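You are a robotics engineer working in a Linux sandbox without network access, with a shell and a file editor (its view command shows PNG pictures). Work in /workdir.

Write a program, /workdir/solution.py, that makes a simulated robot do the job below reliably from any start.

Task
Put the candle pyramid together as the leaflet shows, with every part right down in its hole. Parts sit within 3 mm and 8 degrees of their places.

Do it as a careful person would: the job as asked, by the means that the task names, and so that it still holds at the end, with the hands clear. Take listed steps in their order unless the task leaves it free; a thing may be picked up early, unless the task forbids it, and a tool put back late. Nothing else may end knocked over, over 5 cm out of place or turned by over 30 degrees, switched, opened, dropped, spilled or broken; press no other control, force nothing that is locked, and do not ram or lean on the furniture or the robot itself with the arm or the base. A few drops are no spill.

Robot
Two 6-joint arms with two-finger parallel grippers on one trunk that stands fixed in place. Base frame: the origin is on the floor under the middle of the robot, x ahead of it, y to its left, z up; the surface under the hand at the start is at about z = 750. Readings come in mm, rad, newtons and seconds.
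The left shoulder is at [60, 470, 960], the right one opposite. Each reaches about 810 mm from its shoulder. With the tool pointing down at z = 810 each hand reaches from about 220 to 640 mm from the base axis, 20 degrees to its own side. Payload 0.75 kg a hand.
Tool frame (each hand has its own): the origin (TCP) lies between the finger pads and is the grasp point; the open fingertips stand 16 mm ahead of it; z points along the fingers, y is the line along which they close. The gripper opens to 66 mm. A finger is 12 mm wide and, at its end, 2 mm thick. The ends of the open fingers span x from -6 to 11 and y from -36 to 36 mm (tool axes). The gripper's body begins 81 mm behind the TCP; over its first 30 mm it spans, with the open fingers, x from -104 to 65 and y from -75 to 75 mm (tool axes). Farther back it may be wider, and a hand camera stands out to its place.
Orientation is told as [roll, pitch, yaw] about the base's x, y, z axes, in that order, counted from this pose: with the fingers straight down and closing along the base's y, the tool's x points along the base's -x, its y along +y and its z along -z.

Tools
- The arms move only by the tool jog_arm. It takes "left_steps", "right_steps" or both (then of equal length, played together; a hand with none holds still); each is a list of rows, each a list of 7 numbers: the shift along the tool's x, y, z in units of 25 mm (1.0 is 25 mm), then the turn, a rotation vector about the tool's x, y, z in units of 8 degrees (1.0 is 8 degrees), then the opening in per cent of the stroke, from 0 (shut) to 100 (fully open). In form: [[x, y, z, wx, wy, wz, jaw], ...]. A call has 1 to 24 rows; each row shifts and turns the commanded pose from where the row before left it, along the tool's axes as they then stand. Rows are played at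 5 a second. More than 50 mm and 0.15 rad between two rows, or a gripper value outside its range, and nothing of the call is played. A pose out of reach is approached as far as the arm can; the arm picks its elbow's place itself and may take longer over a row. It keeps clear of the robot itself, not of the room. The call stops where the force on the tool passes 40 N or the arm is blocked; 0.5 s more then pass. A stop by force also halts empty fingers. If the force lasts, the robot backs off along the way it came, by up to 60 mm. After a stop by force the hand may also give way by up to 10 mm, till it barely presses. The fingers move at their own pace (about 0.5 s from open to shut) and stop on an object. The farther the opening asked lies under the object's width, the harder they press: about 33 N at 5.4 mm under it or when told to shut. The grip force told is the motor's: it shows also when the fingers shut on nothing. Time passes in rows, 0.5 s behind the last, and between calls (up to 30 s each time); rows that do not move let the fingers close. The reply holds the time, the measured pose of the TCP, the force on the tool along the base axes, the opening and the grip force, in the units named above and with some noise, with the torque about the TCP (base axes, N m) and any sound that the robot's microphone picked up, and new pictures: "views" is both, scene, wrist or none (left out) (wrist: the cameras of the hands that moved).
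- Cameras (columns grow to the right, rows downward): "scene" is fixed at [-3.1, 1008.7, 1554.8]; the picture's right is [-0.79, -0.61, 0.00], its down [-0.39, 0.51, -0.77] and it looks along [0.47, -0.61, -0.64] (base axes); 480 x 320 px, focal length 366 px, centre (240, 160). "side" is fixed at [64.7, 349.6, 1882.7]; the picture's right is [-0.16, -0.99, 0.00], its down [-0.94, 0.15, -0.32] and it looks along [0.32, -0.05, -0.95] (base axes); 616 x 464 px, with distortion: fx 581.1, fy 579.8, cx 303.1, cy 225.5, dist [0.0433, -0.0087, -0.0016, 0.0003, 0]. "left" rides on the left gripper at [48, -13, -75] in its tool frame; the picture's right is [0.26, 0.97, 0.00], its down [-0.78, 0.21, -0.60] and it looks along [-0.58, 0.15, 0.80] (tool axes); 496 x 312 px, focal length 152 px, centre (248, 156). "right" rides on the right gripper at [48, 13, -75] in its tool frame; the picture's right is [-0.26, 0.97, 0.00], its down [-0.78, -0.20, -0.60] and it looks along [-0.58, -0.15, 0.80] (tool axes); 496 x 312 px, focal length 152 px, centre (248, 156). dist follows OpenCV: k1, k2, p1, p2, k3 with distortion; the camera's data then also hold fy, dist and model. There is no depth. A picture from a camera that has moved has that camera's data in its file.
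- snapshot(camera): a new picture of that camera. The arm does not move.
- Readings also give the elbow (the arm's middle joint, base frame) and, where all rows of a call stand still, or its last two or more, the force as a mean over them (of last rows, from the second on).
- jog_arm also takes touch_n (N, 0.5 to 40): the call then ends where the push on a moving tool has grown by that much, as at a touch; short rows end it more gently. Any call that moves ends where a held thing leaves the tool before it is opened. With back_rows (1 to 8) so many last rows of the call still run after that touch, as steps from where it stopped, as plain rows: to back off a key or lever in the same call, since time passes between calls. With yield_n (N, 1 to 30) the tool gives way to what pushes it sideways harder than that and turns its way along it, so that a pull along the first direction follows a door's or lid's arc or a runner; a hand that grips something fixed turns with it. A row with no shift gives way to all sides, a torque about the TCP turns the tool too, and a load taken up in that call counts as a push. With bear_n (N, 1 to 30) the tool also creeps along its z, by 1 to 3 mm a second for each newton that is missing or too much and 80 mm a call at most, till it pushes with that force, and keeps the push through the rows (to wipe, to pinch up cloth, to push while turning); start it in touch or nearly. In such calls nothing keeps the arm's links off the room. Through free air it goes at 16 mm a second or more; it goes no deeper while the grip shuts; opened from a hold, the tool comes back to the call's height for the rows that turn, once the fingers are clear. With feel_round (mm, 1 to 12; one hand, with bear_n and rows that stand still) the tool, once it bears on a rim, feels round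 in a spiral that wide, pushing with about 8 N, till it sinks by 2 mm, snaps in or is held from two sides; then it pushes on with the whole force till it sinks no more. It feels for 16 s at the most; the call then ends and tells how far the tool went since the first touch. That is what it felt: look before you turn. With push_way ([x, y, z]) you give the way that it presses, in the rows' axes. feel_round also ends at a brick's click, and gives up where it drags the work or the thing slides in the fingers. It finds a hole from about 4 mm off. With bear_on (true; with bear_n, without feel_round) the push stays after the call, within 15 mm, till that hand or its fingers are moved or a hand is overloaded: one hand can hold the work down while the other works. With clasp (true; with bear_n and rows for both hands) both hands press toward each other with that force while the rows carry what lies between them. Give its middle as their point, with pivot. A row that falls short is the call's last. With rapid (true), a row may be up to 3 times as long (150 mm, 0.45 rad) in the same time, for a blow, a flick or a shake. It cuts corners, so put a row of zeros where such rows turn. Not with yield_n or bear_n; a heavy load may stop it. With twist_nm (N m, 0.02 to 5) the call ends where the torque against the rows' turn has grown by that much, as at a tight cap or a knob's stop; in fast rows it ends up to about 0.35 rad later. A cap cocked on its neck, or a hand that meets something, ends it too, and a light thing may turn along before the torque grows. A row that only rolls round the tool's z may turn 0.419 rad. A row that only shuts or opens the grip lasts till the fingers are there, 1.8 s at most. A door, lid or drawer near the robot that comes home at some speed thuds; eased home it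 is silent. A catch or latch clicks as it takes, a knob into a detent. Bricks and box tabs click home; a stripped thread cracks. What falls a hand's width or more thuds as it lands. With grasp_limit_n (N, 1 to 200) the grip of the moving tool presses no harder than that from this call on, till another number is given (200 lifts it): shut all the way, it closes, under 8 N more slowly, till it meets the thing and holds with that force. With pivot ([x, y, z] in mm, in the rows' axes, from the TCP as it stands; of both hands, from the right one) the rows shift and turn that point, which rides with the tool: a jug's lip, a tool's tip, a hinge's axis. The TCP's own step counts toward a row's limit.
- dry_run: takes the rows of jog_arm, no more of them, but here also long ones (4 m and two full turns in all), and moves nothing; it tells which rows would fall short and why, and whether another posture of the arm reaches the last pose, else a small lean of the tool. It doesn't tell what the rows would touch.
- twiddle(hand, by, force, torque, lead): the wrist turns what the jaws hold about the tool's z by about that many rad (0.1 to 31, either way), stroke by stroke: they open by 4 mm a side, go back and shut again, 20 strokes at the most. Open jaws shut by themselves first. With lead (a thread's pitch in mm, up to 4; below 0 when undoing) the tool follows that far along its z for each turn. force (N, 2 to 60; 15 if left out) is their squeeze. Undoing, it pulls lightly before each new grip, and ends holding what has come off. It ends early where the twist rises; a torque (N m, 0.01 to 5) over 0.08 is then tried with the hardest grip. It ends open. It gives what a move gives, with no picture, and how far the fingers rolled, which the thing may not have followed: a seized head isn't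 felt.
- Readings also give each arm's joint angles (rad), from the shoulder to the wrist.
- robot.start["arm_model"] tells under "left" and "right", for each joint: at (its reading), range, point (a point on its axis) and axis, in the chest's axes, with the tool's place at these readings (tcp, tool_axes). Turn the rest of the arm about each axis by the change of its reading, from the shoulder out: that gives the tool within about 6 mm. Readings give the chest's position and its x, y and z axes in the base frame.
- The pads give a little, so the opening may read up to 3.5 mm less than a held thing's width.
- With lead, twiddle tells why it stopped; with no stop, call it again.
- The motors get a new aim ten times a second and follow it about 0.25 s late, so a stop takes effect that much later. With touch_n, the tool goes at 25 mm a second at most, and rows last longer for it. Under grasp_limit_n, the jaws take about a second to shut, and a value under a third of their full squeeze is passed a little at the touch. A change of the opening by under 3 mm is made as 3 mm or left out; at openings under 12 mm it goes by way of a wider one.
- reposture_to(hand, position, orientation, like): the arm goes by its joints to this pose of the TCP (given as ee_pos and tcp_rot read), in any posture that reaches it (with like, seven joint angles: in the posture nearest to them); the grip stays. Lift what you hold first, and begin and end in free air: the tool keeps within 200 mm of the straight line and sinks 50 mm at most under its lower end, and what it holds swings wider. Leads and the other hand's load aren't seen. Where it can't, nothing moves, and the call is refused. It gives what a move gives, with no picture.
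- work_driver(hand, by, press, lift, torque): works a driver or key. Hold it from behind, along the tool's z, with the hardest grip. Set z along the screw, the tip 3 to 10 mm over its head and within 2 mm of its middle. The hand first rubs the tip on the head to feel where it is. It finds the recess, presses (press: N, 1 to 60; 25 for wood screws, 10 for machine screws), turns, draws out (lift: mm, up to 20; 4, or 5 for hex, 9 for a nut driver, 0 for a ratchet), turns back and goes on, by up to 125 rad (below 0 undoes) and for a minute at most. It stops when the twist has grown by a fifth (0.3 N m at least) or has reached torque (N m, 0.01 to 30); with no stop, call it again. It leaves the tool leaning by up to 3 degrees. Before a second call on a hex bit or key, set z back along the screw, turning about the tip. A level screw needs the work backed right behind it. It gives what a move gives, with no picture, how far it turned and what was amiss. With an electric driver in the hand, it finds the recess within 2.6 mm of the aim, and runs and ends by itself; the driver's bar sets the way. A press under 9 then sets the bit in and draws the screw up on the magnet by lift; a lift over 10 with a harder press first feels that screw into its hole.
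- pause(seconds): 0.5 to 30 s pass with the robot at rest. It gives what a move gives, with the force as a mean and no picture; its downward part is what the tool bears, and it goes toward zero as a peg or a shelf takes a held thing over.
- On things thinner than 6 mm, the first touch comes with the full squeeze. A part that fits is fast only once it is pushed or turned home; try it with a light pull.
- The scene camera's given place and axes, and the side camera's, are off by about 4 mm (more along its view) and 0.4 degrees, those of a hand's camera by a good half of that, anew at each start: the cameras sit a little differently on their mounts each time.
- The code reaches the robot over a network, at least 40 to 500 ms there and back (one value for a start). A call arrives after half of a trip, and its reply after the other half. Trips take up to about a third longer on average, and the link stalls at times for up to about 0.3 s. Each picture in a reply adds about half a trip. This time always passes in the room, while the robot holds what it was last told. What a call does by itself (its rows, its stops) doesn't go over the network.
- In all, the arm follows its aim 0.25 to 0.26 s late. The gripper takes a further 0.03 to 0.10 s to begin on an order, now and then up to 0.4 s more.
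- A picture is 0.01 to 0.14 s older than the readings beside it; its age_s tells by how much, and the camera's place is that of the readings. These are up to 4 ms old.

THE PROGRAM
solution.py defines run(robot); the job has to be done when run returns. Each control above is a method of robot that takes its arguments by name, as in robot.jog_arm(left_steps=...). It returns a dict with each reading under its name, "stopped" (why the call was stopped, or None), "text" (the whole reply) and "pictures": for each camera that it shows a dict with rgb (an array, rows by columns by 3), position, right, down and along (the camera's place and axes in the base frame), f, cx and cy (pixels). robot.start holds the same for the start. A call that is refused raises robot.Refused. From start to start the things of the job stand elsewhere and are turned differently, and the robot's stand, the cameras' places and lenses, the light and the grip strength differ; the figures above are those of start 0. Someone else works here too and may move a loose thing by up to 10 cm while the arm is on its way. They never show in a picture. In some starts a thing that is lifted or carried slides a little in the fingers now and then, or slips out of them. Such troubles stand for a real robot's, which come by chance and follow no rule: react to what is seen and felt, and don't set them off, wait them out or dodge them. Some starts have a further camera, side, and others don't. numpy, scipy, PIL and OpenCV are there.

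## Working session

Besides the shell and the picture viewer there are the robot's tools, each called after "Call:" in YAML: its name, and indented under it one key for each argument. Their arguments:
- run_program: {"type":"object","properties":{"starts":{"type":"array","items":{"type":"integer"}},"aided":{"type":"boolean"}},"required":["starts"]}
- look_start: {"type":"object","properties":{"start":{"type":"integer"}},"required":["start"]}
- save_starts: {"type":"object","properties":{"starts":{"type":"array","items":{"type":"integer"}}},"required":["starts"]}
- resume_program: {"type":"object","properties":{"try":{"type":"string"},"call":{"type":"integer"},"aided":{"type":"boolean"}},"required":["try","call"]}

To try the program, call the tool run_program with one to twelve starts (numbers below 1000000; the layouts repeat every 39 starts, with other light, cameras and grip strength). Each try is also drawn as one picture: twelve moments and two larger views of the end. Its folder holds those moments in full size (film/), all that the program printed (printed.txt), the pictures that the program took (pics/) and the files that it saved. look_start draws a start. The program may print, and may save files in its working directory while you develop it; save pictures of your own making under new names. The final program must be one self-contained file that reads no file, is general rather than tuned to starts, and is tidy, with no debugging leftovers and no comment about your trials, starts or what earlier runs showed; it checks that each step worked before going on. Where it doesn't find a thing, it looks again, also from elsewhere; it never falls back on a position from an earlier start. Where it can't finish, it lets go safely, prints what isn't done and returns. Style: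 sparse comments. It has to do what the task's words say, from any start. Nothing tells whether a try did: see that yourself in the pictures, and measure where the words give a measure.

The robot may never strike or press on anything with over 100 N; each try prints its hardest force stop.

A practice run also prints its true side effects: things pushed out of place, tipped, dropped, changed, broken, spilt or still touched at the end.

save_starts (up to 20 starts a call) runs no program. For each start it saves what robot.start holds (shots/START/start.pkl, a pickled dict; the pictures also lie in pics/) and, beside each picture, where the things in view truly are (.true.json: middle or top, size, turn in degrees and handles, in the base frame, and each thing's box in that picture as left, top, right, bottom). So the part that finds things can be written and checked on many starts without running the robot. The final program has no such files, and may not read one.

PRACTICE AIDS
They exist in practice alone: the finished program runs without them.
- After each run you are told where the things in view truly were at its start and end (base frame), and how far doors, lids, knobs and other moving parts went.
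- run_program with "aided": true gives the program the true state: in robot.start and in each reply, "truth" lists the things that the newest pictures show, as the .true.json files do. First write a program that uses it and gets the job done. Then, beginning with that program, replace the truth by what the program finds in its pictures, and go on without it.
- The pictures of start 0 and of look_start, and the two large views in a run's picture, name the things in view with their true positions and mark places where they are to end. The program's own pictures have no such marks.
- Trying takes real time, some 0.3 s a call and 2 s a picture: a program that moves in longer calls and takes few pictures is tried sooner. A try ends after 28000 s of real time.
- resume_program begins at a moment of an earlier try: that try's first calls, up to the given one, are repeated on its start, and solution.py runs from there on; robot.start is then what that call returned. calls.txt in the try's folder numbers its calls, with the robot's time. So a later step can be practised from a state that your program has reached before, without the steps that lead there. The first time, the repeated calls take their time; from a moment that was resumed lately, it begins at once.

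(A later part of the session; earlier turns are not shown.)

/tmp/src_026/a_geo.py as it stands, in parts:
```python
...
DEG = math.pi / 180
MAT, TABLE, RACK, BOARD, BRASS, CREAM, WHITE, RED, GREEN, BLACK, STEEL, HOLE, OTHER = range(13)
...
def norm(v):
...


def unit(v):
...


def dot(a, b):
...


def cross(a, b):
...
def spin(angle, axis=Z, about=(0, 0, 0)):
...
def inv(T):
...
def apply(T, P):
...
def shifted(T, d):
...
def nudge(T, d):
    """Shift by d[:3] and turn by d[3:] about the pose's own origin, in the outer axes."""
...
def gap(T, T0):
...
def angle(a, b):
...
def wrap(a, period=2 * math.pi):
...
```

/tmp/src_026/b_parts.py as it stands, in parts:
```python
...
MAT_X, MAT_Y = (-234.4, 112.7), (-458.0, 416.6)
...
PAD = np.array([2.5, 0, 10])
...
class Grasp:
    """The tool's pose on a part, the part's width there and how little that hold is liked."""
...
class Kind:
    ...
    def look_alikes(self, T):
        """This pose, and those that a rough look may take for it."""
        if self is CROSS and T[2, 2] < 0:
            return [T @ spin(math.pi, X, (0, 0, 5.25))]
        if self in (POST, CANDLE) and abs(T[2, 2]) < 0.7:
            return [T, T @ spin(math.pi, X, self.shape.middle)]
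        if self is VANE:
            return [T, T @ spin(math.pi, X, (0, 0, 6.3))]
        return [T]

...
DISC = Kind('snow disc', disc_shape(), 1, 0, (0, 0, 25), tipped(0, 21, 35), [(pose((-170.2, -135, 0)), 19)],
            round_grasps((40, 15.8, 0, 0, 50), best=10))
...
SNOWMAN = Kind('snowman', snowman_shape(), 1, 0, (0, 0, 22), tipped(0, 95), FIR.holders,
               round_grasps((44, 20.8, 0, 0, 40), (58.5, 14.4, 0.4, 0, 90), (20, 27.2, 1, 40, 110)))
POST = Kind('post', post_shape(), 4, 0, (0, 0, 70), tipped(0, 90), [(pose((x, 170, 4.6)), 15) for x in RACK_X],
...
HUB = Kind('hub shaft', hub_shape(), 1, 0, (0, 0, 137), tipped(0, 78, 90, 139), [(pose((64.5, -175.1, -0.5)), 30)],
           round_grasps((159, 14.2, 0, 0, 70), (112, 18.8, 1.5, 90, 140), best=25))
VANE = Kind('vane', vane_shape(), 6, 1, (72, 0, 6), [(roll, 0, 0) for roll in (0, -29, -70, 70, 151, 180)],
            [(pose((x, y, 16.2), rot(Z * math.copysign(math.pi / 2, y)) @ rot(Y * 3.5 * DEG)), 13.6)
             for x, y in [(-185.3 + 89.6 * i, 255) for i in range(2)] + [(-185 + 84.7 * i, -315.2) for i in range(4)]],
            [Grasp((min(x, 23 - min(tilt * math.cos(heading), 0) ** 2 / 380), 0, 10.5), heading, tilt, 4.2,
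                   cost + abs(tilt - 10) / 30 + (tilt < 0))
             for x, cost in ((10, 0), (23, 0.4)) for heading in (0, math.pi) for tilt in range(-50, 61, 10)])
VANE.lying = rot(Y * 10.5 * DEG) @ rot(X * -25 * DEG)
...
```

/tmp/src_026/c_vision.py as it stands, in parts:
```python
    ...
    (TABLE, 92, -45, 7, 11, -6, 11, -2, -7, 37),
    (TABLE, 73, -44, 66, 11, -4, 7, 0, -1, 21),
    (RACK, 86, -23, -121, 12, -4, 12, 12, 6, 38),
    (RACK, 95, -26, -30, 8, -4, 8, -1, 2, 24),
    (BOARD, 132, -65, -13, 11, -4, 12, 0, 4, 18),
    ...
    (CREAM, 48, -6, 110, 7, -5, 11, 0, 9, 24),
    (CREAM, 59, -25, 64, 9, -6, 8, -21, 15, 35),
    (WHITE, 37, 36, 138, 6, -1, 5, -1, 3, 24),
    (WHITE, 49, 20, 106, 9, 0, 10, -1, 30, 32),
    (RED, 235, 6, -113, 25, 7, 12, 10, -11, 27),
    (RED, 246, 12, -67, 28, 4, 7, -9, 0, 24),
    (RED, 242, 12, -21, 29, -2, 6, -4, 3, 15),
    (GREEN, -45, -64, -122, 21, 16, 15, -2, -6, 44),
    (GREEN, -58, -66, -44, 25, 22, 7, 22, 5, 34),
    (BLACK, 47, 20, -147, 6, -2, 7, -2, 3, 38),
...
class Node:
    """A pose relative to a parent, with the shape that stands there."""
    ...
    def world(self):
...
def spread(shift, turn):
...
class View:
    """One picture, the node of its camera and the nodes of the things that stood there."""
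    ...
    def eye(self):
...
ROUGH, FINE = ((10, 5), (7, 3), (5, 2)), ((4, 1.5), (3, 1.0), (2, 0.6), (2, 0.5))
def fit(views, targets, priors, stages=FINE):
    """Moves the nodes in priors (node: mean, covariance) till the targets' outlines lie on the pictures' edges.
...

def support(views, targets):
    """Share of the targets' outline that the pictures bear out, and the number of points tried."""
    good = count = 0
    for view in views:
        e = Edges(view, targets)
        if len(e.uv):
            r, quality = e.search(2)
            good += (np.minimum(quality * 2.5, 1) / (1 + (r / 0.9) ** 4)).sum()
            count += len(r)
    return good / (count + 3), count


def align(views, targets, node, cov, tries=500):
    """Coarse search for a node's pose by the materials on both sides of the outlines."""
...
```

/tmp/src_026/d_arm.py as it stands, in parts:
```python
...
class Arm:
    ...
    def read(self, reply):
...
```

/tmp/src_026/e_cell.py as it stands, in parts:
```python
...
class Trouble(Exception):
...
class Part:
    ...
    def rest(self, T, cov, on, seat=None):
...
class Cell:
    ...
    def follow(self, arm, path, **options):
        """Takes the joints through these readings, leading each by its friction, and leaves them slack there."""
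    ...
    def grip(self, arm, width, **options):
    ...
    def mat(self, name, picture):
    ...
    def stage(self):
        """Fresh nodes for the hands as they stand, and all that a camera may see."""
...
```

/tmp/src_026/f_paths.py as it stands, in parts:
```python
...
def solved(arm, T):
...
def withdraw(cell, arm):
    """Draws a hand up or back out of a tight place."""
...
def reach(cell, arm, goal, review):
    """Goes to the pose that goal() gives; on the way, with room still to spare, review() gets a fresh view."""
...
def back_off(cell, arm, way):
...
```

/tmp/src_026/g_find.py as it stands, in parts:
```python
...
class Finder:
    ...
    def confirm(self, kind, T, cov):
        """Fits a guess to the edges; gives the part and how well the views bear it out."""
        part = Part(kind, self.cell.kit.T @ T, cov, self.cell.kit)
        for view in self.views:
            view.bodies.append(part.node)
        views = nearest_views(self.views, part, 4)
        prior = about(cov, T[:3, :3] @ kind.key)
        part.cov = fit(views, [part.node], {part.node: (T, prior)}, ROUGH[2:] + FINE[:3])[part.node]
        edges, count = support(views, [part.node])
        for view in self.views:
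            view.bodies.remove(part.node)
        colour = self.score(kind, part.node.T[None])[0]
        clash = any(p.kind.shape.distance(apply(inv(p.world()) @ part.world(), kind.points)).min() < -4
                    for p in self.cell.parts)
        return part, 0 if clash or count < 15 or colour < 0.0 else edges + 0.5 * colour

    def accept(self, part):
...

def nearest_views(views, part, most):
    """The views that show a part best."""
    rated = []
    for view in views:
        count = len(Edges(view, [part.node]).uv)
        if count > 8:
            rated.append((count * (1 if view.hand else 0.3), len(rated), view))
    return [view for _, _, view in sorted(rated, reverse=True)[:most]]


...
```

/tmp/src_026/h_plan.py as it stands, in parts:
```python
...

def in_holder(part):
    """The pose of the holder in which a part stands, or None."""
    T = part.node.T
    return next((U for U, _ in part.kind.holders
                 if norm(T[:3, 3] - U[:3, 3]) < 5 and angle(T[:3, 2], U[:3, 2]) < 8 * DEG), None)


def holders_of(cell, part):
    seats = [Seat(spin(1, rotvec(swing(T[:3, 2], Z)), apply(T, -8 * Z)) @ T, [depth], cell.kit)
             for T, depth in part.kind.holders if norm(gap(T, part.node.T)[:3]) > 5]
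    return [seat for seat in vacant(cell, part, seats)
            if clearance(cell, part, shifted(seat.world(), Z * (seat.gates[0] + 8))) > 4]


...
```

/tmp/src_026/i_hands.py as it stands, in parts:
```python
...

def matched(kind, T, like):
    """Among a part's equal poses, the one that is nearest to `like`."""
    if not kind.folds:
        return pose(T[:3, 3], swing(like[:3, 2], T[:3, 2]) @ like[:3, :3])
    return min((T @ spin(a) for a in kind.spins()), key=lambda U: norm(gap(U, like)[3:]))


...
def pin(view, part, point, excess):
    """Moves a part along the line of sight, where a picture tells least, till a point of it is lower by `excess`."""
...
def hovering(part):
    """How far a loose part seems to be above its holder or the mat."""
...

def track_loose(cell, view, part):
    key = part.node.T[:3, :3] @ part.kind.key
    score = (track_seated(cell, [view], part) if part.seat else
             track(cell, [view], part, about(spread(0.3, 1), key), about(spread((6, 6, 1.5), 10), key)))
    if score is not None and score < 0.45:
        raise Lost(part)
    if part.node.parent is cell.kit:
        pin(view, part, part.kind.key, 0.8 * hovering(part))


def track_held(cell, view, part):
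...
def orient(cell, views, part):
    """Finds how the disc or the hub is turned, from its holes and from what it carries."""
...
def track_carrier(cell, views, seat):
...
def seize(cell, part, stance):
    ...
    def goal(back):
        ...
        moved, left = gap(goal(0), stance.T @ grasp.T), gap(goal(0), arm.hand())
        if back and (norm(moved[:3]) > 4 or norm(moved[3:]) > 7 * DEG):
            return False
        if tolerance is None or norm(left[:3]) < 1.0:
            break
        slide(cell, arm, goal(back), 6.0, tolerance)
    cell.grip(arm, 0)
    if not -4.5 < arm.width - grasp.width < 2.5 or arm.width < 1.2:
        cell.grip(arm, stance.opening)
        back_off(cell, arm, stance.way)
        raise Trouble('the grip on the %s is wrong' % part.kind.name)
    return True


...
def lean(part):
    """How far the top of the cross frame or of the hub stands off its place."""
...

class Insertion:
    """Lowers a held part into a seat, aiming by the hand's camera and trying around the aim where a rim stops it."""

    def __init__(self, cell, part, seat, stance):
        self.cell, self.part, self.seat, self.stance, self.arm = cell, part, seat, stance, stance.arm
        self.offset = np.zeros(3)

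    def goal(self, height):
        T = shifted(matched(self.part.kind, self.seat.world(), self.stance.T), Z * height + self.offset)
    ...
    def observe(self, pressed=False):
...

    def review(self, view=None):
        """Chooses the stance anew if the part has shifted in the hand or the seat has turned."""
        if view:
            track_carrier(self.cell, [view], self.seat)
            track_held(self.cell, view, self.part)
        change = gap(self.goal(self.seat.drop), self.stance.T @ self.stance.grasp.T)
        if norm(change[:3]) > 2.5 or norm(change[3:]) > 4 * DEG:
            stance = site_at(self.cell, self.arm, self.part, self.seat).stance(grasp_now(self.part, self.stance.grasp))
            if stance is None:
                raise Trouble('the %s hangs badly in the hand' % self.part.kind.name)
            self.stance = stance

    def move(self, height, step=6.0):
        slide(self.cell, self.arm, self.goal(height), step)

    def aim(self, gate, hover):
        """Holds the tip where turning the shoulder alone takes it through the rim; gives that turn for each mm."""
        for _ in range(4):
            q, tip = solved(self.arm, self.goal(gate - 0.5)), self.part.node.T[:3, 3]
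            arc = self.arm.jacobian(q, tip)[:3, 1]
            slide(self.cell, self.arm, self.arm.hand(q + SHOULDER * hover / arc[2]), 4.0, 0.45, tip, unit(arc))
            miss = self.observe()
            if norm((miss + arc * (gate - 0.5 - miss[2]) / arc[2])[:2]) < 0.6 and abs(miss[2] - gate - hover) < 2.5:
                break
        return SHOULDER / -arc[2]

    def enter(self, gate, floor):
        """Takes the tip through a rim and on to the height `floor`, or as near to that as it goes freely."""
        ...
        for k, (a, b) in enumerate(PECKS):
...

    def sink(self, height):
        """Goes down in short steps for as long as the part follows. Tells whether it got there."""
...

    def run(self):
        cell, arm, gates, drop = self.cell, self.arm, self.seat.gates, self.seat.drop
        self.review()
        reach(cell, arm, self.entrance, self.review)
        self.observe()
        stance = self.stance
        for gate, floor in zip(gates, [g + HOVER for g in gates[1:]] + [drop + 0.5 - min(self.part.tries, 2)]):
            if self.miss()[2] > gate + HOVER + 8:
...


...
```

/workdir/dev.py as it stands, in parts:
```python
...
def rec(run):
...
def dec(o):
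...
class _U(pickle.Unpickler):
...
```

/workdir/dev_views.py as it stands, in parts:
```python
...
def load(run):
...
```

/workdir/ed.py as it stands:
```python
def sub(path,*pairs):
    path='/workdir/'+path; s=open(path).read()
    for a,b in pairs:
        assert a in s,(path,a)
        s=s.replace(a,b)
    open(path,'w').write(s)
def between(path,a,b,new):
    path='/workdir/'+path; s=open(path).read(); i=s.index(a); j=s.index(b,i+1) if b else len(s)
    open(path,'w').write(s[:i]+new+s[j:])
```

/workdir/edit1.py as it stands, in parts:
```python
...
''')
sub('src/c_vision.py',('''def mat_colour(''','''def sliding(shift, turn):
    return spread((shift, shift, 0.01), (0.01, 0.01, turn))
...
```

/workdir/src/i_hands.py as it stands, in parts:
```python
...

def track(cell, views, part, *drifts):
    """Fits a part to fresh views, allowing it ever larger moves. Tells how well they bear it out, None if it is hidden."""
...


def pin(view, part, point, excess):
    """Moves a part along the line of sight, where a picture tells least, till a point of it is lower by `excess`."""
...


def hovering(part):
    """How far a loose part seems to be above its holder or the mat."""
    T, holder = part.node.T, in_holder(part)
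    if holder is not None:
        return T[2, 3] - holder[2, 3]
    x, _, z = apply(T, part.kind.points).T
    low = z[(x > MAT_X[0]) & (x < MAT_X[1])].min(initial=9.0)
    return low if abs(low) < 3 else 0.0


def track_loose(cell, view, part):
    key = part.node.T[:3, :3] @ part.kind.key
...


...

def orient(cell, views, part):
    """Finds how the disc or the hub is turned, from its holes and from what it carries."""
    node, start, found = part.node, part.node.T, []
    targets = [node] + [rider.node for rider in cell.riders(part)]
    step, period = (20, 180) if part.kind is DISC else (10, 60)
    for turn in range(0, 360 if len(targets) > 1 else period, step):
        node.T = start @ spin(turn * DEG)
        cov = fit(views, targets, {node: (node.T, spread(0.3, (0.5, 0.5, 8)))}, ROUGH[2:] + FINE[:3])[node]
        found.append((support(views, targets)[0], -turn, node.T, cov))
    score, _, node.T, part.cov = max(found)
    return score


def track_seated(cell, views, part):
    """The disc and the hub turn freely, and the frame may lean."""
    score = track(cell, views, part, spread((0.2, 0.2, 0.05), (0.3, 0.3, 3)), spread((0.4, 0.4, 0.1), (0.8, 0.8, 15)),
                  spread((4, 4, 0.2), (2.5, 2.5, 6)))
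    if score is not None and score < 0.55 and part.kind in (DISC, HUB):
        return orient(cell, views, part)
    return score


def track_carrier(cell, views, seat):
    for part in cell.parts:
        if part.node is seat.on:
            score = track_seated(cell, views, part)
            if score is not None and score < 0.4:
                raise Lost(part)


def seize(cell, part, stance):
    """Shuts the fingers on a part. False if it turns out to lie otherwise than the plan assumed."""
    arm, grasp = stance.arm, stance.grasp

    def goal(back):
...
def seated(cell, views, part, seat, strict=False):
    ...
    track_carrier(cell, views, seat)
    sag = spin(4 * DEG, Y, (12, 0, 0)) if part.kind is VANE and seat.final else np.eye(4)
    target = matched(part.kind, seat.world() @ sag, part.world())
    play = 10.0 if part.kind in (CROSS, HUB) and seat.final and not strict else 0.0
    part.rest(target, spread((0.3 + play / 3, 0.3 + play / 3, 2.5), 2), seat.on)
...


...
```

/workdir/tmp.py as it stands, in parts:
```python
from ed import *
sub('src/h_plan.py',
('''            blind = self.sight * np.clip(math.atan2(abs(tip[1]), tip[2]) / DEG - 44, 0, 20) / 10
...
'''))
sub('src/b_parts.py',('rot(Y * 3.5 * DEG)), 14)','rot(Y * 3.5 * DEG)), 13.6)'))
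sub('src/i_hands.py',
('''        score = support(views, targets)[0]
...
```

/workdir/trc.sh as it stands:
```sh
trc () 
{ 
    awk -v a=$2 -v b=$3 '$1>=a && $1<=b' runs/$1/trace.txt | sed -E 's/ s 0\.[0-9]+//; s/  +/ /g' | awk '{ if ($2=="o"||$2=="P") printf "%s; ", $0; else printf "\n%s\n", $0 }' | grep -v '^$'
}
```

```bash
cd /workdir && cat > e1.py <<'EOF'
from ed import *
sub('src/c_vision.py',
("    (TABLE, 73, -44, 66, 11, -4, 7, 0, -1, 21),\n","    (TABLE, 73, -44, 66, 11, -4, 7, 0, -1, 21),\n    (TABLE, 70, -40, 83, 7, -5, 7, -2, 2, 17),\n"),
("    (CREAM, 59, -25, 64, 9, -6, 8, -21, 15, 35),\n","    (CREAM, 59, -25, 64, 9, -6, 8, -21, 15, 35),\n    (CREAM, 70, -35, 17, 8, -5, 8, -18, 2, 34),\n    (CREAM, 70, -22, -85, 9, -6, 12, 10, -29, 40),\n"),
("    (WHITE, 49, 20, 106, 9, 0, 10, -1, 30, 32),\n","    (WHITE, 49, 20, 106, 9, 0, 10, -1, 30, 32),\n    (WHITE, 60, 6, -6, 14, -1, 9, -12, 24, 47),\n"),
("    (RED, 242, 12, -21, 29, -2, 6, -4, 3, 15),\n","    (RED, 242, 12, -21, 29, -2, 6, -4, 3, 15),\n    (RED, 213, 19, -6, 42, -2, 6, -28, 1, 21),\n"),
('''def support(views, targets):
    """Share of the targets' outline that the pictures bear out, and the number of points tried."""''',
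'''def support(views, targets, only=None):
    """Share of the targets' outline, or of that of one material, which the pictures bear out, and its number of points."""'''),
('''            good += (np.minimum(quality * 2.5, 1) / (1 + (r / 0.9) ** 4)).sum()
            count += len(r)
''','''            borne = (np.minimum(quality * 2.5, 1) / (1 + (r / 0.9) ** 4))[(e.inner == only) | (only is None)]
            good, count = good + borne.sum(), count + len(borne)
'''))
between('src/i_hands.py','def track(cell','def pin(','''def at_rest(part, seat):
    """The pose that a part has in a seat, counted from what the seat is on; a vane droops a little."""
    droop = spin(4 * DEG, Y, (12, 0, 0)) if part.kind is VANE and seat.final else np.eye(4)
    return matched(part.kind, seat.T @ droop, inv(seat.on.world()) @ part.world())


def track(cell, views, part, *drifts):
    """Fits a part to fresh views, allowing it ever larger moves. Tells how well they bear it out, None if it is hidden."""
    riders = {rider.node: (at_rest(rider, rider.seat), spread(0.4, 2)) for rider in cell.riders(part) if rider.seat}
    targets, best = [part.node, *riders], None
    start = [node.T for node in targets]
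    if support(views, targets)[1] < 12:
        return None
    for k, drift in enumerate(drifts):
        for node, T in zip(targets, start):
            node.T = T
        if k:
            align(views, targets, part.node, part.cov + drift)
        cov = fit(views, targets, {part.node: (start[0], part.cov + drift), **riders}, ROUGH[2:] + FINE)[part.node]
        score, count = support(views, targets)
        if best is None or score > best[0] + 0.05 + 3 / (count + 1):
            best = score, [node.T for node in targets], cov
        if score > 0.8:
            break
    score, poses, part.cov = best if best[0] > 0.4 else (best[0], start, part.cov)
    for node, T in zip(targets, poses):
        node.T = T
    return score


''')
between('src/i_hands.py','def orient(','def track_carrier(','''def orient(cell, views, part):
    """Finds how the disc or the hub is turned, from its holes and from what it carries; small turns are likelier."""
    node, start, found = part.node, part.node.T, []
    targets = [node] + [rider.node for rider in cell.riders(part) if rider.seat]

    def evidence(T):
        node.T = T
        score, count = support(views, targets)
        return (score - 0.33) * count

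    half = 180 if len(targets) > 1 else 90 if part.kind is DISC else 30
    turns = np.radians(np.arange(-half, half, 3))
    scan = np.array([evidence(start @ spin(turn)) for turn in turns])
    peaks = np.nonzero((scan >= np.roll(scan, 1)) & (scan > np.roll(scan, -1)))[0]
    for turn in (0.0, *turns[peaks[np.argsort(-scan[peaks])][:half // 30 + 1]]):
        node.T = start @ spin(turn)
        cov = fit(views, targets, {node: (node.T, spread(0.3, (0.5, 0.5, 3)))}, ROUGH[2:] + FINE[:3])[node]
        found.append((evidence(node.T) - min(abs(turn), 1) * (10 if len(targets) > 1 else 1), len(found), node.T, cov))
    node.T, part.cov = max(found)[2:]
    return support(views, targets)[0]


def track_seated(cell, views, part):
    """The disc and the hub turn freely, and the frame may lean."""
    score = track(cell, views, part, spread((0.2, 0.2, 0.05), (0.3, 0.3, 3)), spread((0.4, 0.4, 0.1), (0.8, 0.8, 15)),
                  spread((4, 4, 0.2), (2.5, 2.5, 6)))
    if score is not None and part.kind in (DISC, HUB):
        holes, count = support(views, [part.node], HOLE)
        if score < 0.55 or holes < 0.6 and count > 10:
            return orient(cell, views, part)
    return score


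''')
sub('src/i_hands.py',
('''    sag = spin(4 * DEG, Y, (12, 0, 0)) if part.kind is VANE and seat.final else np.eye(4)
    target = matched(part.kind, seat.world() @ sag, part.world())
''','''    target = seat.on.world() @ at_rest(part, seat)
'''))
sub('src/g_find.py',
('''                    for p in self.cell.parts)
        return part, 0 if clash or count < 15 or colour < 0.0 else edges + 0.5 * colour''',
'''                    for p in self.cell.parts)
        sunk = lowest(part) < -6
        return part, 0 if clash or sunk or count < 15 or colour < 0.0 else edges + 0.5 * colour'''),
('''def nearest_views(''','''def lowest(part):
    """The least height over the mat of a part that lies on the kit."""
    x, _, z = apply(part.node.T, part.kind.points).T
    return z[(x > MAT_X[0]) & (x < MAT_X[1])].min(initial=9.0)


def nearest_views('''))
between('src/i_hands.py','def hovering(','def track_loose(','''def hovering(part):
    """How far a loose part seems to be above its holder or the mat."""
    holder = in_holder(part)
    if holder is not None:
        return part.node.T[2, 3] - holder[2, 3]
    return lowest(part) if abs(lowest(part)) < 3 else 0.0


''')
between('src/h_plan.py','def in_holder(','def holders_of(','''def in_holder(part):
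    """The pose of the holder in which a part stands or leans, or None."""
    for T, depth in part.kind.holders:
        mouth = apply(inv(part.node.T) @ T, depth * Z)
        if norm(mouth[:2]) < 5 and abs(mouth[2] - depth) < 13 and angle(T[:3, 2], part.node.T[:3, 2]) < 20 * DEG:
            return T
    return None


''')
sub('src/b_parts.py',
('''        if self is VANE:
            return [T, T @ spin(math.pi, X, (0, 0, 6.3))]
''','''        if self is HUB and 0.4 < T[2, 2] < 0.95:
            return [T, T @ spin(math.pi, X, self.key)]
        if self is VANE:
            return [T, T @ spin(math.pi, X, (0, 0, 6.3))]
'''),
("(58.5, 14.4, 0.4, 0, 90)","(61, 14.4, 0.4, 0, 90)"))
EOF
python e1.py && cat t60.py t55lib.py t69.py t53.py; ls runs | tail -20
```

```text
exec(open('dev.py').read())
run=sys.argv[1]; a,b=int(sys.argv[2]),int(sys.argv[3])
f=open('runs/%s/rec.pkl'%run,'rb')
import io
S={}
g=open('runs/%s/states.pkl'%run,'rb')
while 1:
    try: n,st,bb=pickle.load(g)
    except EOFError: break
    if a<=n<=b and not st: S[n]=bb
for n in range(b+1):
    name,k,o=pickle.load(f)
    if n>=a and name=='snapshot' and n in S:
        j=_U(io.BytesIO(S[n])).load(); c=j.cell
        held=[p for p in c.parts if p.arm]
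        if not held: continue
        p=held[0]; T=p.node.world()
        P=apply(T,p.kind.points); mid=(P.min(0)+P.max(0))/2
        tr=[t for t in o['truth'] if p.kind.name in str(t.get('name',''))]
        pass
        if tr:
            t=min(tr,key=lambda t:norm(np.array(t['centre'])-mid))
            print(n,'true',t['centre'],t['yaw'],t.get('tilt'),t['foot_top_z'],'est',apply(T,p.kind.shape.middle),'z',P[:,2].min().round(1),P[:,2].max().round(1),'yaw %.1f'%(math.atan2(T[1,0],T[0,0])/DEG),'pitch %.1f'%(-math.asin(T[2,0])/DEG), 'inhand',gap(p.node.T,globals().setdefault('T0',p.node.T))*(1,1,1,57,57,57))
exec(open('t46.py').read().split('if __na'+'me__')[0])
def late(base,left,turn=0,s=12,hub=0.3):
    j=setup(s,base); c=j.cell; j.stowed=True
    c.kit.T=c.kit.T@spin(turn*DEG)
    c.parts=[]
    for k in LEAFLET:
        for i in range(k.count):
            if k is VANE and i in left:
                c.parts.append(Part(k,c.kit.T@k.holders[i][0],None,c.kit)); continue
            seats=[x for x in seats_of(c,k) if all(norm(x.world()[:3,3]-p.world()[:3,3])>14 for p in c.parts if p.seat)]
            seat=seats[[0,2,0,1,0,0][6-len(seats)]] if k is VANE else seats[0]
            p=Part(k,seat.world(),None,c.kit); p.rest(seat.world()@spin(hub*(k is HUB)),None,seat.on,seat); c.parts.append(p)
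    return j
exec(open('dev.py').read())
j=state('026_start51',934,True); c=j.cell
print(c.kit.T[:3,3])
for p in j.loose(VANE):
    T=p.node.T; print('vane',T[:3,3],'x axis',T[:3,0],'z axis',T[:3,2],'world',p.world()[:3,3], in_holder(p) is not None)
    for arm in c.arms:
        s=Site(c,arm,p,p.world()); print(arm.side,[(k,round(st.cost,1)) for k,g in enumerate(VANE.grasps) for st in [s.stance(g)] if st], sum(bool(s.reachable(g)) for g in VANE.grasps))
    if T[0,3]<-240:
        for arm in c.arms:
            print([ (np.round(arm.ik(p.world()@g.T)/DEG) if arm.ik(p.world()@g.T) is not None else None) for g in VANE.grasps[:24:2]], arm.low/DEG, arm.high/DEG)
exec(open('dev.py').read())
class Fake:
    class Refused(Exception): pass
    def __init__(s,n): s.start=offl.start(n)
    def snapshot(s,camera): return {'pictures':{camera:s.start['pictures'][camera]}}
for n in map(int,sys.argv[1:]):
    c=Cell(Fake(n)); t=time.time(); ok=c.find_kit(); v=c.overview()
    print(n,list(c.fixed),ok,c.kit.T[:3,3].round(1),round(math.atan2(c.kit.T[1,0],c.kit.T[0,0])/DEG,1),[np.round(support(v,[x]),2).tolist() for x in c.fixtures],'%.0fs'%(time.time()-t))
    K=c.kit.T
    t=time.time(); print('  same',c.check_kit(),c.base.T[:2,3].round(1),gap(c.kit.T,K)[:3].round(1),'%.0fs'%(time.time()-t))
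    for d,a in (((10,3,0),3),((-25,30,0),-12)):
        c.base.T=pose(d,rot(Z*a*DEG)); c.kit.T=K
        print('  base',d,c.check_kit(),c.base.T[:2,3].round(1),round(math.atan2(c.base.T[1,0],c.base.T[0,0])/DEG,1),gap(c.kit.T,K)[:3].round(1))
    c.base.T=np.eye(4); c.kit.T=shifted(K,(30,-20,0))@spin(0.05)
    print('  kit',c.check_kit(),c.base.T[:2,3].round(1),gap(c.kit.T,K)[:3].round(1))
    c.base.T=np.eye(4); c.kit.T=K
    for arm in c.arms:
        t=time.time(); w=c.look(arm); print('  look',arm.side,w.sure,round(w.score,2),c.base.T[:2,3].round(1),'%.1fs'%(time.time()-t))
    c.base.T=pose((9,-5,0),rot(Z*3*DEG))
    t=time.time(); w=c.look(c.left); print('  look pushed',w.sure,round(w.score,2),c.base.T[:2,3].round(1),round(math.atan2(c.base.T[1,0],c.base.T[0,0])/DEG,1),'%.1fs'%(time.time()-t))
024_start22
024_start35
025_start14
025_start21
025_start22
025_start26
025_start5
025_start9
026_start41
026_start42
026_start48
026_start51
026_start54
026_start55
026_start60
026_start64
026_start68
026_start70
026_start72
026_start73
```

```bash
cd /workdir && cat > t71.py <<'EOF'
exec(open('dev.py').read())
import io
run=sys.argv[1]; a,b=int(sys.argv[2]),int(sys.argv[3]); kind={'hub':HUB,'disc':DISC}[sys.argv[4]]
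S={}
g=open('runs/%s/states.pkl'%run,'rb')
while 1:
    try: n,st,bb=pickle.load(g)
    except EOFError: break
    if a<=n<=b and not st: S[n]=bb
f=open('runs/%s/rec.pkl'%run,'rb'); carry=None; N=[0]
_o=orient
def orient(*a): N[0]+=1; return _o(*a)
out=[]
for n in range(b+1):
    try: name,k,o=pickle.load(f)
    except EOFError: break
    if n in S and name=='snapshot' and k['camera'] in('left','right'):
        j=_U(io.BytesIO(S[n])).load(); c=j.cell
        hub=next((p for p in c.parts if p.kind is kind and p.seat),None)
        if not hub or not any(p.arm for p in c.parts): continue
        (nm,p),=dec(o)['pictures'].items(); arm=getattr(c,nm); T=arm.node.T; bodies=[x for x in c.stage() if x is not arm.body]; arm.node.T=T
        v=View(p,Node(arm.mount,arm.node),c.mat(nm,p),bodies,arm.node)
        old=hub.world(); R=c.riders(hub)
        if carry and carry[2]==len(R) and n-carry[3]<15:
            hub.node.T,hub.cov=carry[:2]
        N[0]=0; t=time.time(); s=track_seated(c,[v],hub); t=time.time()-t
        if s is None: continue
        carry=hub.node.T,hub.cov,len(R),n
        tr=next((t for t in o['truth'] if kind.name in t['name']),None)
        mid=(0,0,86.5 if kind is HUB else 24)
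        yaw=lambda T: math.atan2(T[1,0],T[0,0])/DEG
        h=support([v],[hub.node],HOLE)
        if tr: 
            e0,e1=(apply(old,mid)-tr['centre'])[:2],(apply(hub.world(),mid)-tr['centre'])[:2]
            out.append((n,len(R),s,h[0],h[1],N[0],t,*e0,*e1,wrap(yaw(old)-tr['yaw'],60 if kind is HUB else 180),wrap(yaw(hub.world())-tr['yaw'],60 if kind is HUB else 180),yaw(hub.world())))
out=np.array(out); np.set_printoptions(precision=1,formatter={'float':lambda v:'%6.1f'%v if abs(v)>=1 else '%6.2f'%v})
print('n riders score hole count orient time  old(x,y) new(x,y) yawerr old,new, yaw'); print(out[::int(sys.argv[5])]); print('orients',out[:,5].sum(),'of',len(out))
EOF
python sm.py 026_start60 | tail -22 | cut -c1-260; (python t71.py 026_start42 1150 1400 hub 6 > o1.txt &) ; python t71.py 026_start60 1100 1500 hub 8; sleep 5; cat o1.txt
```

```text
   1331 ! TROUBLE the vane does not go in in run>enter
   1336 ! put_away
   1353 ! TROUBLE the vane is not where it was in seated
   1358 ! TROUBLE the vane is not where it was in seated
   1360 ! forget vane
   1397 == survey 19 seated 16
   vane@1397:2/1 vaneR>@1430:2/2 vane>@1467:27/13 
   1676 ! TROUBLE the vane does not go in in run>enter
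   1681 ! put_away
   vane@1702:19/12s vaneR>@1866:3/2 vane>@1916:24/14s 
   2109 ! TROUBLE the vane does not go in in run>enter
   2114 ! put_away
   2136 ! TROUBLE the vane is not where it was in seated
   2141 ! NOT SEATED vane [-3.4,1.6,-0.7] t 10.4 s 0.46
   vane@2141:0/0 
   2150 ! replan
   vane@2150:0/0 
   2157 ! replan
   vane@2157:2/2s 
   2209 ! NOT SEATED vane [-5,-0.3,2.6] t 3.8 s 0.8
   2209 ! TROUBLE the vane is not right down in step>advance>carry_out
  
n riders score hole count orient time  old(x,y) new(x,y) yawerr old,new, yaw
[[1107.0    3.0   0.89   0.83   27.0   0.00   0.06   -2.1   -5.6   -2.2   -5.6   0.36   0.13  -67.9]
 [1172.0    3.0   0.89   0.85   27.0   0.00   0.06   -2.1   -5.5   -2.2   -5.5   0.28  -0.03  -68.0]
 [1233.0    3.0   0.89   0.82   31.0   0.00   0.07   -2.9   -5.3   -3.1   -5.3   0.39   0.16  -67.8]
 [1291.0    3.0   0.91   0.82   29.0   0.00   0.06   -2.9   -5.2   -3.1   -5.3   0.44   0.15  -67.8]
 [1416.0    3.0   0.94   0.91   39.0   0.00   0.07   -3.4   -5.6   -3.4   -5.6   0.75   0.71  -67.3]]
orients 0.0 of 38
n riders score hole count orient time  old(x,y) new(x,y) yawerr old,new, yaw
[[1151.0    2.0   0.94   0.00   0.00   0.00   0.06   0.64   -3.4  -0.37   -3.1   -2.1  -0.98  -17.0]
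 [1184.0    2.0   0.93   0.26    3.0   0.00   0.07   0.06   -3.6   -1.1   -3.2   -1.9  -0.88  -16.9]
 [1214.0    2.0   0.95   0.00   0.00   0.00   0.06    1.1   -3.5  -0.14   -3.0   -1.8  -0.57  -16.6]
 [1242.0    2.0   0.91   0.00   0.00   0.00   0.07   0.39   -3.4  -0.79   -3.0   -1.4  -0.46  -16.5]
 [1290.0    3.0   0.75   0.79   36.0   0.00   0.24  -0.64   -3.9  -0.52   -3.9   0.05   0.18  -19.8]
 [1380.0    4.0   0.83   0.76   44.0   0.00   0.28   -4.1   -4.5   -3.5   -3.8   0.04  -0.32  114.7]]
orients 2.0 of 32
```

```bash
cd /workdir && python - <<'EOF'
from ed import *
sub('t71.py',("            e0,e1=(apply(old,mid)-tr['centre'])[:2],(apply(hub.world(),mid)-tr['centre'])[:2]",
"            bs=next((t for t in o['truth'] if 'base' in t['name']),None)\n            if bs: OFF=c.base.world()[:3,3]-bs['centre']\n            e0,e1=(apply(old,mid)-tr['centre']-OFF)[:2],(apply(hub.world(),mid)-tr['centre']-OFF)[:2]"),("out=[]\n","out=[]; OFF=0\n"))
EOF
(python t71.py 026_start42 1290 1700 hub 5 > o1.txt &) ; python t71.py 026_start60 1467 2109 hub 10; sleep 5; cat o1.txt;  python t71.py 026_start41 100 420 disc 5
```

```text
n riders score hole count orient time  old(x,y) new(x,y) yawerr old,new, yaw
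[[1499.0    4.0   0.95   0.75   10.0   0.00   0.09   -2.3   -5.4   -3.4   -5.7    1.8    1.1  -66.9]
 [1541.0    4.0   0.91   0.66    6.0   0.00   0.10   -2.1   -6.0   -3.6   -6.2    1.1   0.06  -66.9]
 [1595.0    4.0   0.88   0.66    6.0   0.00   0.11  -0.57   -6.0   -3.1   -6.6   0.71  -0.30  -67.3]
 [1636.0    4.0   0.84   0.38    2.0   0.00   0.10   -1.1   -6.1   -3.3   -6.6   0.93   0.06  -66.9]
 [1728.0    4.0   0.93   0.00   0.00   0.00   0.09   0.30   -5.2   -2.6   -5.9   0.73  -0.09  -67.1]
 [1773.0    4.0   0.94   0.00   0.00   0.00   0.09   0.66   -5.1   -3.0   -5.1   0.96  -0.22  -66.2]
 [1806.0    4.0   0.93   0.00   0.00   0.00   0.09  -0.46   -5.1   -4.3   -4.8    1.4   0.29  -65.7]
 [1947.0    5.0   0.87   0.27    4.0   0.00   0.05  -0.47   -5.7   -1.7   -6.2    1.3  -0.77  -68.8]
 [1998.0    5.0   0.83   0.47   16.0    1.0    1.7   -1.6   -4.7   -3.3   -6.4    2.5   0.63  -67.4]
 [2045.0    5.0   0.90   0.52   17.0    1.0    1.6   -2.0   -4.9   -3.4   -6.4    2.6   0.64  -67.4]
 [2096.0    5.0   0.91   0.55   15.0    1.0    1.9   -2.2   -5.0   -3.7   -6.4    2.0   0.12  -66.9]]
orients 24.0 of 105
n riders score hole count orient time  old(x,y) new(x,y) yawerr old,new, yaw
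[[1290.0    3.0   0.81   0.74   36.0   0.00   0.26  -0.64   -3.9  -0.22   -5.2   0.05   0.14  -19.9]
 [1372.0    4.0   0.72   0.66   23.0   0.00   0.35   -3.1   -3.5  -0.31   -3.1   0.09  -0.07  104.9]]
orients 2.0 of 8
n riders score hole count orient time  old(x,y) new(x,y) yawerr old,new, yaw
[[ 115.0   0.00   0.80   0.18    3.0   0.00   0.03   -2.6  -0.52   -2.6  -0.52  -89.9  -89.9  -71.9]
 [ 149.0   0.00   0.90   0.72   30.0   0.00   0.03   -2.9  -0.39   -2.9  -0.39  -89.6  -0.08 -162.1]
 [ 184.0   0.00   0.86   0.68   31.0   0.00   0.07   -2.6   -1.0   -2.5   -1.1  -89.0   0.20 -158.8]
 [ 210.0   0.00   0.85   0.67   31.0   0.00   0.07   -2.6   -1.1   -2.5   -1.1   87.7   0.81 -159.2]
 [ 236.0   0.00   0.88   0.72   35.0   0.00   0.03   -2.5   -1.1   -2.5   -1.1   86.4   0.75 -159.3]
 [ 265.0   0.00   0.90   0.72   31.0   0.00   0.11   -2.6   -1.1   -2.5   -1.0  -87.7   0.03 -160.0]
 [ 296.0   0.00   0.89   0.70   32.0   0.00   0.07   -2.5   -1.2   -2.5  -0.99  -84.2  -0.17 -161.2]
 [ 330.0   0.00   0.83   0.76   30.0   0.00   0.07   -2.1  -0.46   -2.0  -0.49  -81.8  -0.21 -161.2]
 [ 371.0   0.00   0.85   0.74   33.0   0.00   0.11   -2.2  -0.38   -2.0  -0.27  -82.1   0.16 -161.8]
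 [ 406.0   0.00   0.86   0.74   29.0   0.00   0.11   -2.2  -0.16   -2.0  -0.13  -79.0   0.18 -161.8]]
orients 2.0 of 48
```

```bash
cd /workdir && python t71.py 026_start42 1280 1400 hub 1; . ./trc.sh; trc 026_start42 1280 1400 | cut -c1-400
```

```text
n riders score hole count orient time  old(x,y) new(x,y) yawerr old,new, yaw
[[1280.0    3.0   0.87   0.90   39.0   0.00   0.06   -1.5   -4.0   -1.5   -4.0   0.46   0.38  -19.6]
 [1283.0    3.0   0.85   0.92   51.0   0.00   0.06   -1.4   -4.0   -1.4   -4.0   0.40   0.51  -19.5]
 [1288.0    3.0   0.81   0.86   46.0   0.00   0.06   -1.4   -4.1   -1.3   -4.1   0.40   0.55  -19.4]
 [1290.0    3.0   0.75   0.79   36.0   0.00   0.25  -0.64   -3.9  -0.52   -3.9   0.05   0.18  -19.8]
 [1317.0    4.0   0.93   0.00   0.00   0.00   0.04   -1.8   -2.6   -1.9   -3.4   -1.9  -0.20  -19.2]
 [1320.0    4.0   0.83   0.56   15.0    1.0    1.3   -1.7   -3.7   -1.7   -3.5  -0.10  -0.48  -19.5]
 [1359.0    4.0   0.70   0.71   20.0   0.00   0.30   -4.7   -4.0   -3.8   -4.1  -0.62   0.19  101.2]
 [1362.0    4.0   0.67   0.61   15.0   0.00   0.35   -4.5   -4.2   -3.6   -4.1  -0.63   0.11  101.1]
 [1372.0    4.0   0.72   0.66   23.0   0.00   0.35   -3.1   -3.5  -0.31   -3.1   0.09  -0.07  104.9]
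 [1380.0    4.0   0.83   0.76   44.0   0.00   0.30   -4.1   -4.5   -3.5   -3.8   0.04  -0.32  114.7]
 [1384.0    4.0   0.80   0.65   33.0    1.0    1.9   -3.6   -5.1   -3.0   -4.2   0.58    1.1 -116.9]]
orients 2.0 of 11
1283 o [1.3,0.3,33.4] t 0.3; 1288 o [0.2,-0.1,20.3] t 0.6; 1290 P [-0.1,0,10.6] t 1; 
1293 sunk [0.6,-0.2,1.4]
1296 seated vane [0.4,-0.4,0.9] t 2.9
1296 == take vane l [-15,-316,16] tilt 3 g [23,10] 40 tool 37 c 3.9 t 2105 wall 3356 429 base [-1.6,0.2]
1313 taken w 2.9 [0.2,0,0.1,0.4,0.7,-0.1]
1313 -- leave final [16,14,182] tool 40 c 0.5
1320 o [37.4,8.7,30.6] t 1.1; 
1320 ! TROUBLE out of the reach of the left arm in run>enter>aim>solved
1324 ! put_away
1324 -- leave relay [-185,255,16] tool 39 c 2.3
1331 o [0.7,-0.8,30.3] t 0.2; 1334 o [0.8,-0.1,18.6] t 1.4; 1336 P [-0.1,0.3,10.8] t 1.1; 
1339 sunk [0.3,0.8,-0.8]
1342 seated vane [-0.1,0,0.8] t 3.5
1342 == take vane l [-185,255,17] tilt 3 g [23,10] 10 tool 7 c 1.5 t 2180 wall 3461 438 base [-1.6,0.2]
1355 taken w 2.9 [0.5,-0.1,-0.1,0.4,0,-0.2]
1355 -- leave final [19,-7,182] tool 10 c 0.2
1362 o [-1,-2.4,31.6] t 1.7; 1372 o [33.7,7.6,17.5] t 1.1; 1380 o [17.6,-19.4,19.9] t 2.5; 1384 o [-14.5,-22.6,20.3] t 3.9; 
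1384 ! TROUBLE out of the reach of the left arm in run>enter>aim>slide>solved
1387 ! let_go
1396 ! forget vane
```

```bash
cd /workdir && cat > e2.py <<'EOF'
from ed import *
between('src/i_hands.py','PECKS = ','def matched(','')
between('src/i_hands.py','def pin(','def hovering(','')
sub('src/i_hands.py',
('''    if part.node.parent is cell.kit:
        pin(view, part, part.kind.key, 0.8 * hovering(part))
''','''    if part.node.parent is cell.kit:
        ray = unit(apply(part.world(), part.kind.key) - view.eye()) @ cell.kit.T[:3, :3]
        part.node.T = shifted(part.node.T, ray * 0.8 * hovering(part) / max(-ray[2], 0.5))
'''),
('''def track_loose(cell, view, part):
''','''def track_loose(cell, view, part):
    """A picture tells least along the line of sight; there, what the part rests on tells more."""
'''),
('''def orient(''','''def rest_on_rim(view, part, excess):
    """Corrects how a held part hangs, given that it rests on a rim and is lower by `excess` than it seems."""
    R, pad, pushed = part.node.parent.T[:3, :3], PAD - part.node.T[:3, 3], max(-excess, 0)
    ray, up, swung = unit(part.node.world()[:3, 3] - view.eye()) @ R, R[2], cross(pad, Y)
    ways = np.array([np.r_[ray, 0, 0, 0], np.r_[up * (1, 0, 1), 0, 0, 0] * 0.4 * pushed,
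                     np.r_[swung, Y] * 3 * DEG * pushed * min(abs(swung @ up) / 23, 1) ** 2])
    rates = ways[:, :3] @ up
    part.node.T = nudge(part.node.T, -min(excess, 1.6) * rates @ ways / (rates @ rates + 0.25))


def orient('''),
('''class Insertion:''','''class Search:
    """Where a hole may be, counted from where the pictures put it; a tip finds it from about `slack` mm off."""

    GRID = np.moveaxis(np.mgrid[-20:21, -20:21], 0, -1) / 2.75

    def __init__(self, slack):
        self.slack, self.veer = slack, np.zeros(2)
        self.chance = sum(share * np.exp(-dot(self.GRID, self.GRID) / 2 / s ** 2) / s ** 2 for share, s in ((4, 1.1), (1, 3.1)))

    def best(self):
        return self.slack * self.GRID.reshape(-1, 2)[cv2.GaussianBlur(self.chance, (0, 0), 3.0).argmax()]

    def missed(self, landing):
        self.veer = np.clip(self.veer + 0.4 * (landing - self.best()), -1.2, 1.2)
        d = self.GRID - landing / self.slack
        self.chance *= 1 - 0.85 * np.exp(-dot(d, d) / 2)


class Insertion:'''),
('''    def review(self, view=None):''','''    def strayed(self, shift, turn):
        """Whether the hand's pose at the seat has come to differ this much from the planned one."""
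        change = gap(shifted(self.goal(self.seat.drop), -self.offset), self.stance.T @ self.stance.grasp.T)
        return norm(change[:3]) > shift or norm(change[3:]) > turn * DEG

    def review(self, view=None):'''),
('''        change = gap(self.goal(self.seat.drop), self.stance.T @ self.stance.grasp.T)
        if norm(change[:3]) > 2.5 or norm(change[3:]) > 4 * DEG:
''','''        if self.strayed(2.5, 4):
'''),
('''    def move(self, height, step=6.0):''','''    def approach(self):
        self.review()
        reach(self.cell, self.arm, self.entrance, self.review)
        self.observe()

    def move(self, height, step=6.0):'''),
('''        for _ in range(4):
            q, tip = solved(''','''        for _ in range(4):
            if gate == self.seat.gates[0] and self.strayed(7, 10):
                withdraw(self.cell, self.arm)
                self.approach()
            q, tip = solved('''),
('''        self.review()
        reach(cell, arm, self.entrance, self.review)
        self.observe()
        stance = self.stance
''','''        self.approach()
'''),
('''        cell.grip(arm, stance.opening)
        self.part.rest(T, spread(0.5, 1), self.seat.on)
        back_off(cell, arm, stance.way)
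''','''        cell.grip(arm, self.stance.opening)
        self.part.rest(T, spread(0.5, 1), self.seat.on)
        back_off(cell, arm, self.stance.way)
'''))
between('src/i_hands.py','    def enter(','    def sink(','''    def peck(self, gate, down):
        """Dips the tip toward a rim; tells where it got to from the aim."""
        start, length = self.arm.q, self.miss()[2] - gate + 5
        self.cell.follow(self.arm, [start + down * length * share for share in (0.3, 0.65, 1)])
        miss = self.observe(True)
        if gate - 2.5 < miss[2] < gate - 1.3:
            self.cell.follow(self.arm, [start + down * (length + more) for more in (1.5, 3)])
            miss = self.observe(True)
        return miss

    def enter(self, gate, floor):
        """Takes the tip through a rim and on to the height `floor`, or as near to that as it goes freely."""
        search = Search(0.55 if self.part.kind is VANE else 0.85)
        for k in range(24 if self.part.kind is VANE else 14):
            self.offset = np.r_[search.best() - search.veer, 0]
            down, start = self.aim(gate, 3.5 if k else 5.0), self.arm.q
            *landing, height = self.peck(gate, down) + self.offset
            if height < gate - 2.5:
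                self.offset = np.r_[landing, 0] * 0.6 * (norm(self.part.node.T[:3, 3] - PAD) < 80)
                if self.sink(floor):
                    return
                height = self.observe(True)[2]
                if height < max(gate - 6, floor + 2.5):
                    return
            search.missed(np.array(landing))
            if abs(height - gate) > 0.8:
                rest_on_rim(self.view, self.part, height - gate)
            self.cell.follow(self.arm, [start - down])
        raise Trouble('the %s does not go in' % self.part.kind.name)

''')
sub('src/b_parts.py',
('''            [Grasp((min(x, 23 - min(tilt * math.cos(heading), 0) ** 2 / 380), 0, 10.5), heading, tilt, 4.2,
                   cost + abs(tilt - 10) / 30 + (tilt < 0))
             for x, cost in ((10, 0), (23, 0.4)) for heading in (0, math.pi) for tilt in range(-50, 61, 10)])''',
'''            [Grasp((min(x, 23 - min(tilt * math.cos(heading), 0) ** 2 / 380), 0, z), heading, tilt, 4.2,
                   cost + abs(tilt - 10) / 30 + (tilt < 0))
             for x, z, cost in ((4, 12, 0), (11, 12, 0.5), (23, 10.5, 2.2)) for heading in (0, math.pi)
             for tilt in range(-50, 61, 10)])'''))
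EOF
python e2.py && sed -n '1,200p' t46.py; cat t64.py | head -30
```

```text
exec(open('dev.py').read())
FOUND=pickle.load(open('found.pkl','rb'))
class Fake:
    def __init__(s,n): s.start=offl.start(n)
def setup(s,base=None):
    j=Job(Fake(s)); c=j.cell; K,parts=FOUND[s]; K=pose((*(base or K[:2,3]),762)); c.kit.T=c.room.T=K
    for name,T in parts: c.parts.append(Part(next(k for k in KINDS if k.name==name),K@T,None,c.kit))
    for a in c.arms: a.q=a.solve(pose(PARKS[a.side],tool(0)))
    j.known=j.checked=True; j.audits=9
    return j
def desc(c,m):
    f=lambda s:round(180-angle((s.T@s.grasp.T)[:3,2],Z)/DEG)
    return '%s%s%s %.1f(%d/%d)'%(m.part.kind.name[:4],'' if m.take.arm is c.left else 'R','' if m.seat.final and not m.seat.drop else 'v' if m.seat.final else '>h' if m.seat.gates else '>m',m.cost,f(m.take),f(m.leave))
OUT=[]; T0=[0]
def _do(j,m):
    t=time.time()-T0[0]; T0[0]=time.time()
    if m.cost>4 or t>25 or m.part.kind is VANE: OUT.append(desc(j.cell,m)+('[%ds]'%t if t>25 else ''))
    T=m.seat.world() if m.part.kind.folds==1 else m.leave.T
    if m.part.kind is HUB: T=T@spin(np.random.uniform(0,1))
    m.part.moves+=1
    m.part.rest(shifted(T,-Z*m.seat.drop),None,m.seat.on,m.seat if m.seat.final else None)
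Job.carry_out=_do
def drag(c,shift):
    arm,g,w=handle(c,shift); at=apply(g,PAD); r=c.kit.T[:3,:3]@(at-MAT_MIDDLE); th=np.random.uniform(0.5,1.1)*cross(r,shift)[2]/(270**2+r@r); c.kit.T=shifted(c.kit.T@spin(th,Z,at),(shift+np.random.normal(size=3)*3)*(1,1,0)); OUT.append('DRAG%s%s(%d,%d)>%s %.0f'%(shift[:2].round(),arm.side[0],*at[:2],c.kit.T[:2,3].round(),gap(c.kit.T,c.room.T)[5]/DEG))
class Got(Exception): pass
def seize(c,p,s): raise Got(s)
_st=straighten
def straighten(c,p,turn=0.0):
    try: _st(c,p,turn)
    except Got as g:
        import sys as _s
        tb=_s.exc_info()[2].tb_next; turn=tb.tb_frame.f_locals['turn']; s=g.args[0]
        OUT.append('T%d(%.1f)'%(turn/DEG,s.cost)); p.node.T=p.node.T@spin(turn)
def job(j):
    OUT.clear(); T0[0]=time.time()
    try:
        for _ in range(60):
            if not j.step(): break
    except Trouble as e: OUT.append('NO: %s '%e+str([p.node.T[:2,3].round().tolist() for p in j.cell.parts if not p.seat][:6]))
    return OUT
if __name__=='__main__':
  for s in sys.argv[1:]:
    t=time.time(); s=eval(s); j=setup(s) if isinstance(s,int) else setup(s[0],s[1:]); print(s,j.cell.kit.T[:2,3].round(),', '.join(job(j)),'| %ds'%(time.time()-t),flush=True)
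exec(open('dev.py').read())
out=pickle.load(open('/tmp/vp.pkl','rb'))
rows=[]
for c in out:
    ev=c['ev']; P=[i for i,e in enumerate(ev) if e['k']=='P' and 'tip' in e]
    if not P: continue
    o,p=ev[P[0]-1],ev[P[0]]
    if not p['final']: continue
    tt=lambda e:(e.get('true') or {}).get('tilt',0) if e.get('true') else None
    rows.append((p['tip'][2]+15,'%-12s %4d pad %2d cam %4d,%3d,%3d o %5.1f %5.1f P %5.1f %5.1f z %5.1f rot %5.1f %5.1f %5.1f  tt %s %s %s'%(c['run'],c['n'],p['pad'][0],*p['cam'],*o['tip'][:2],*p['tip'][:2],p['tip'][2],*p['rot'],tt(o),tt(p),''.join({'o':'','P':'p','sunk':'+','STUCK':'s'}[e['k']] for e in ev)[:12])))
for _,r in sorted(rows): print(r)
```

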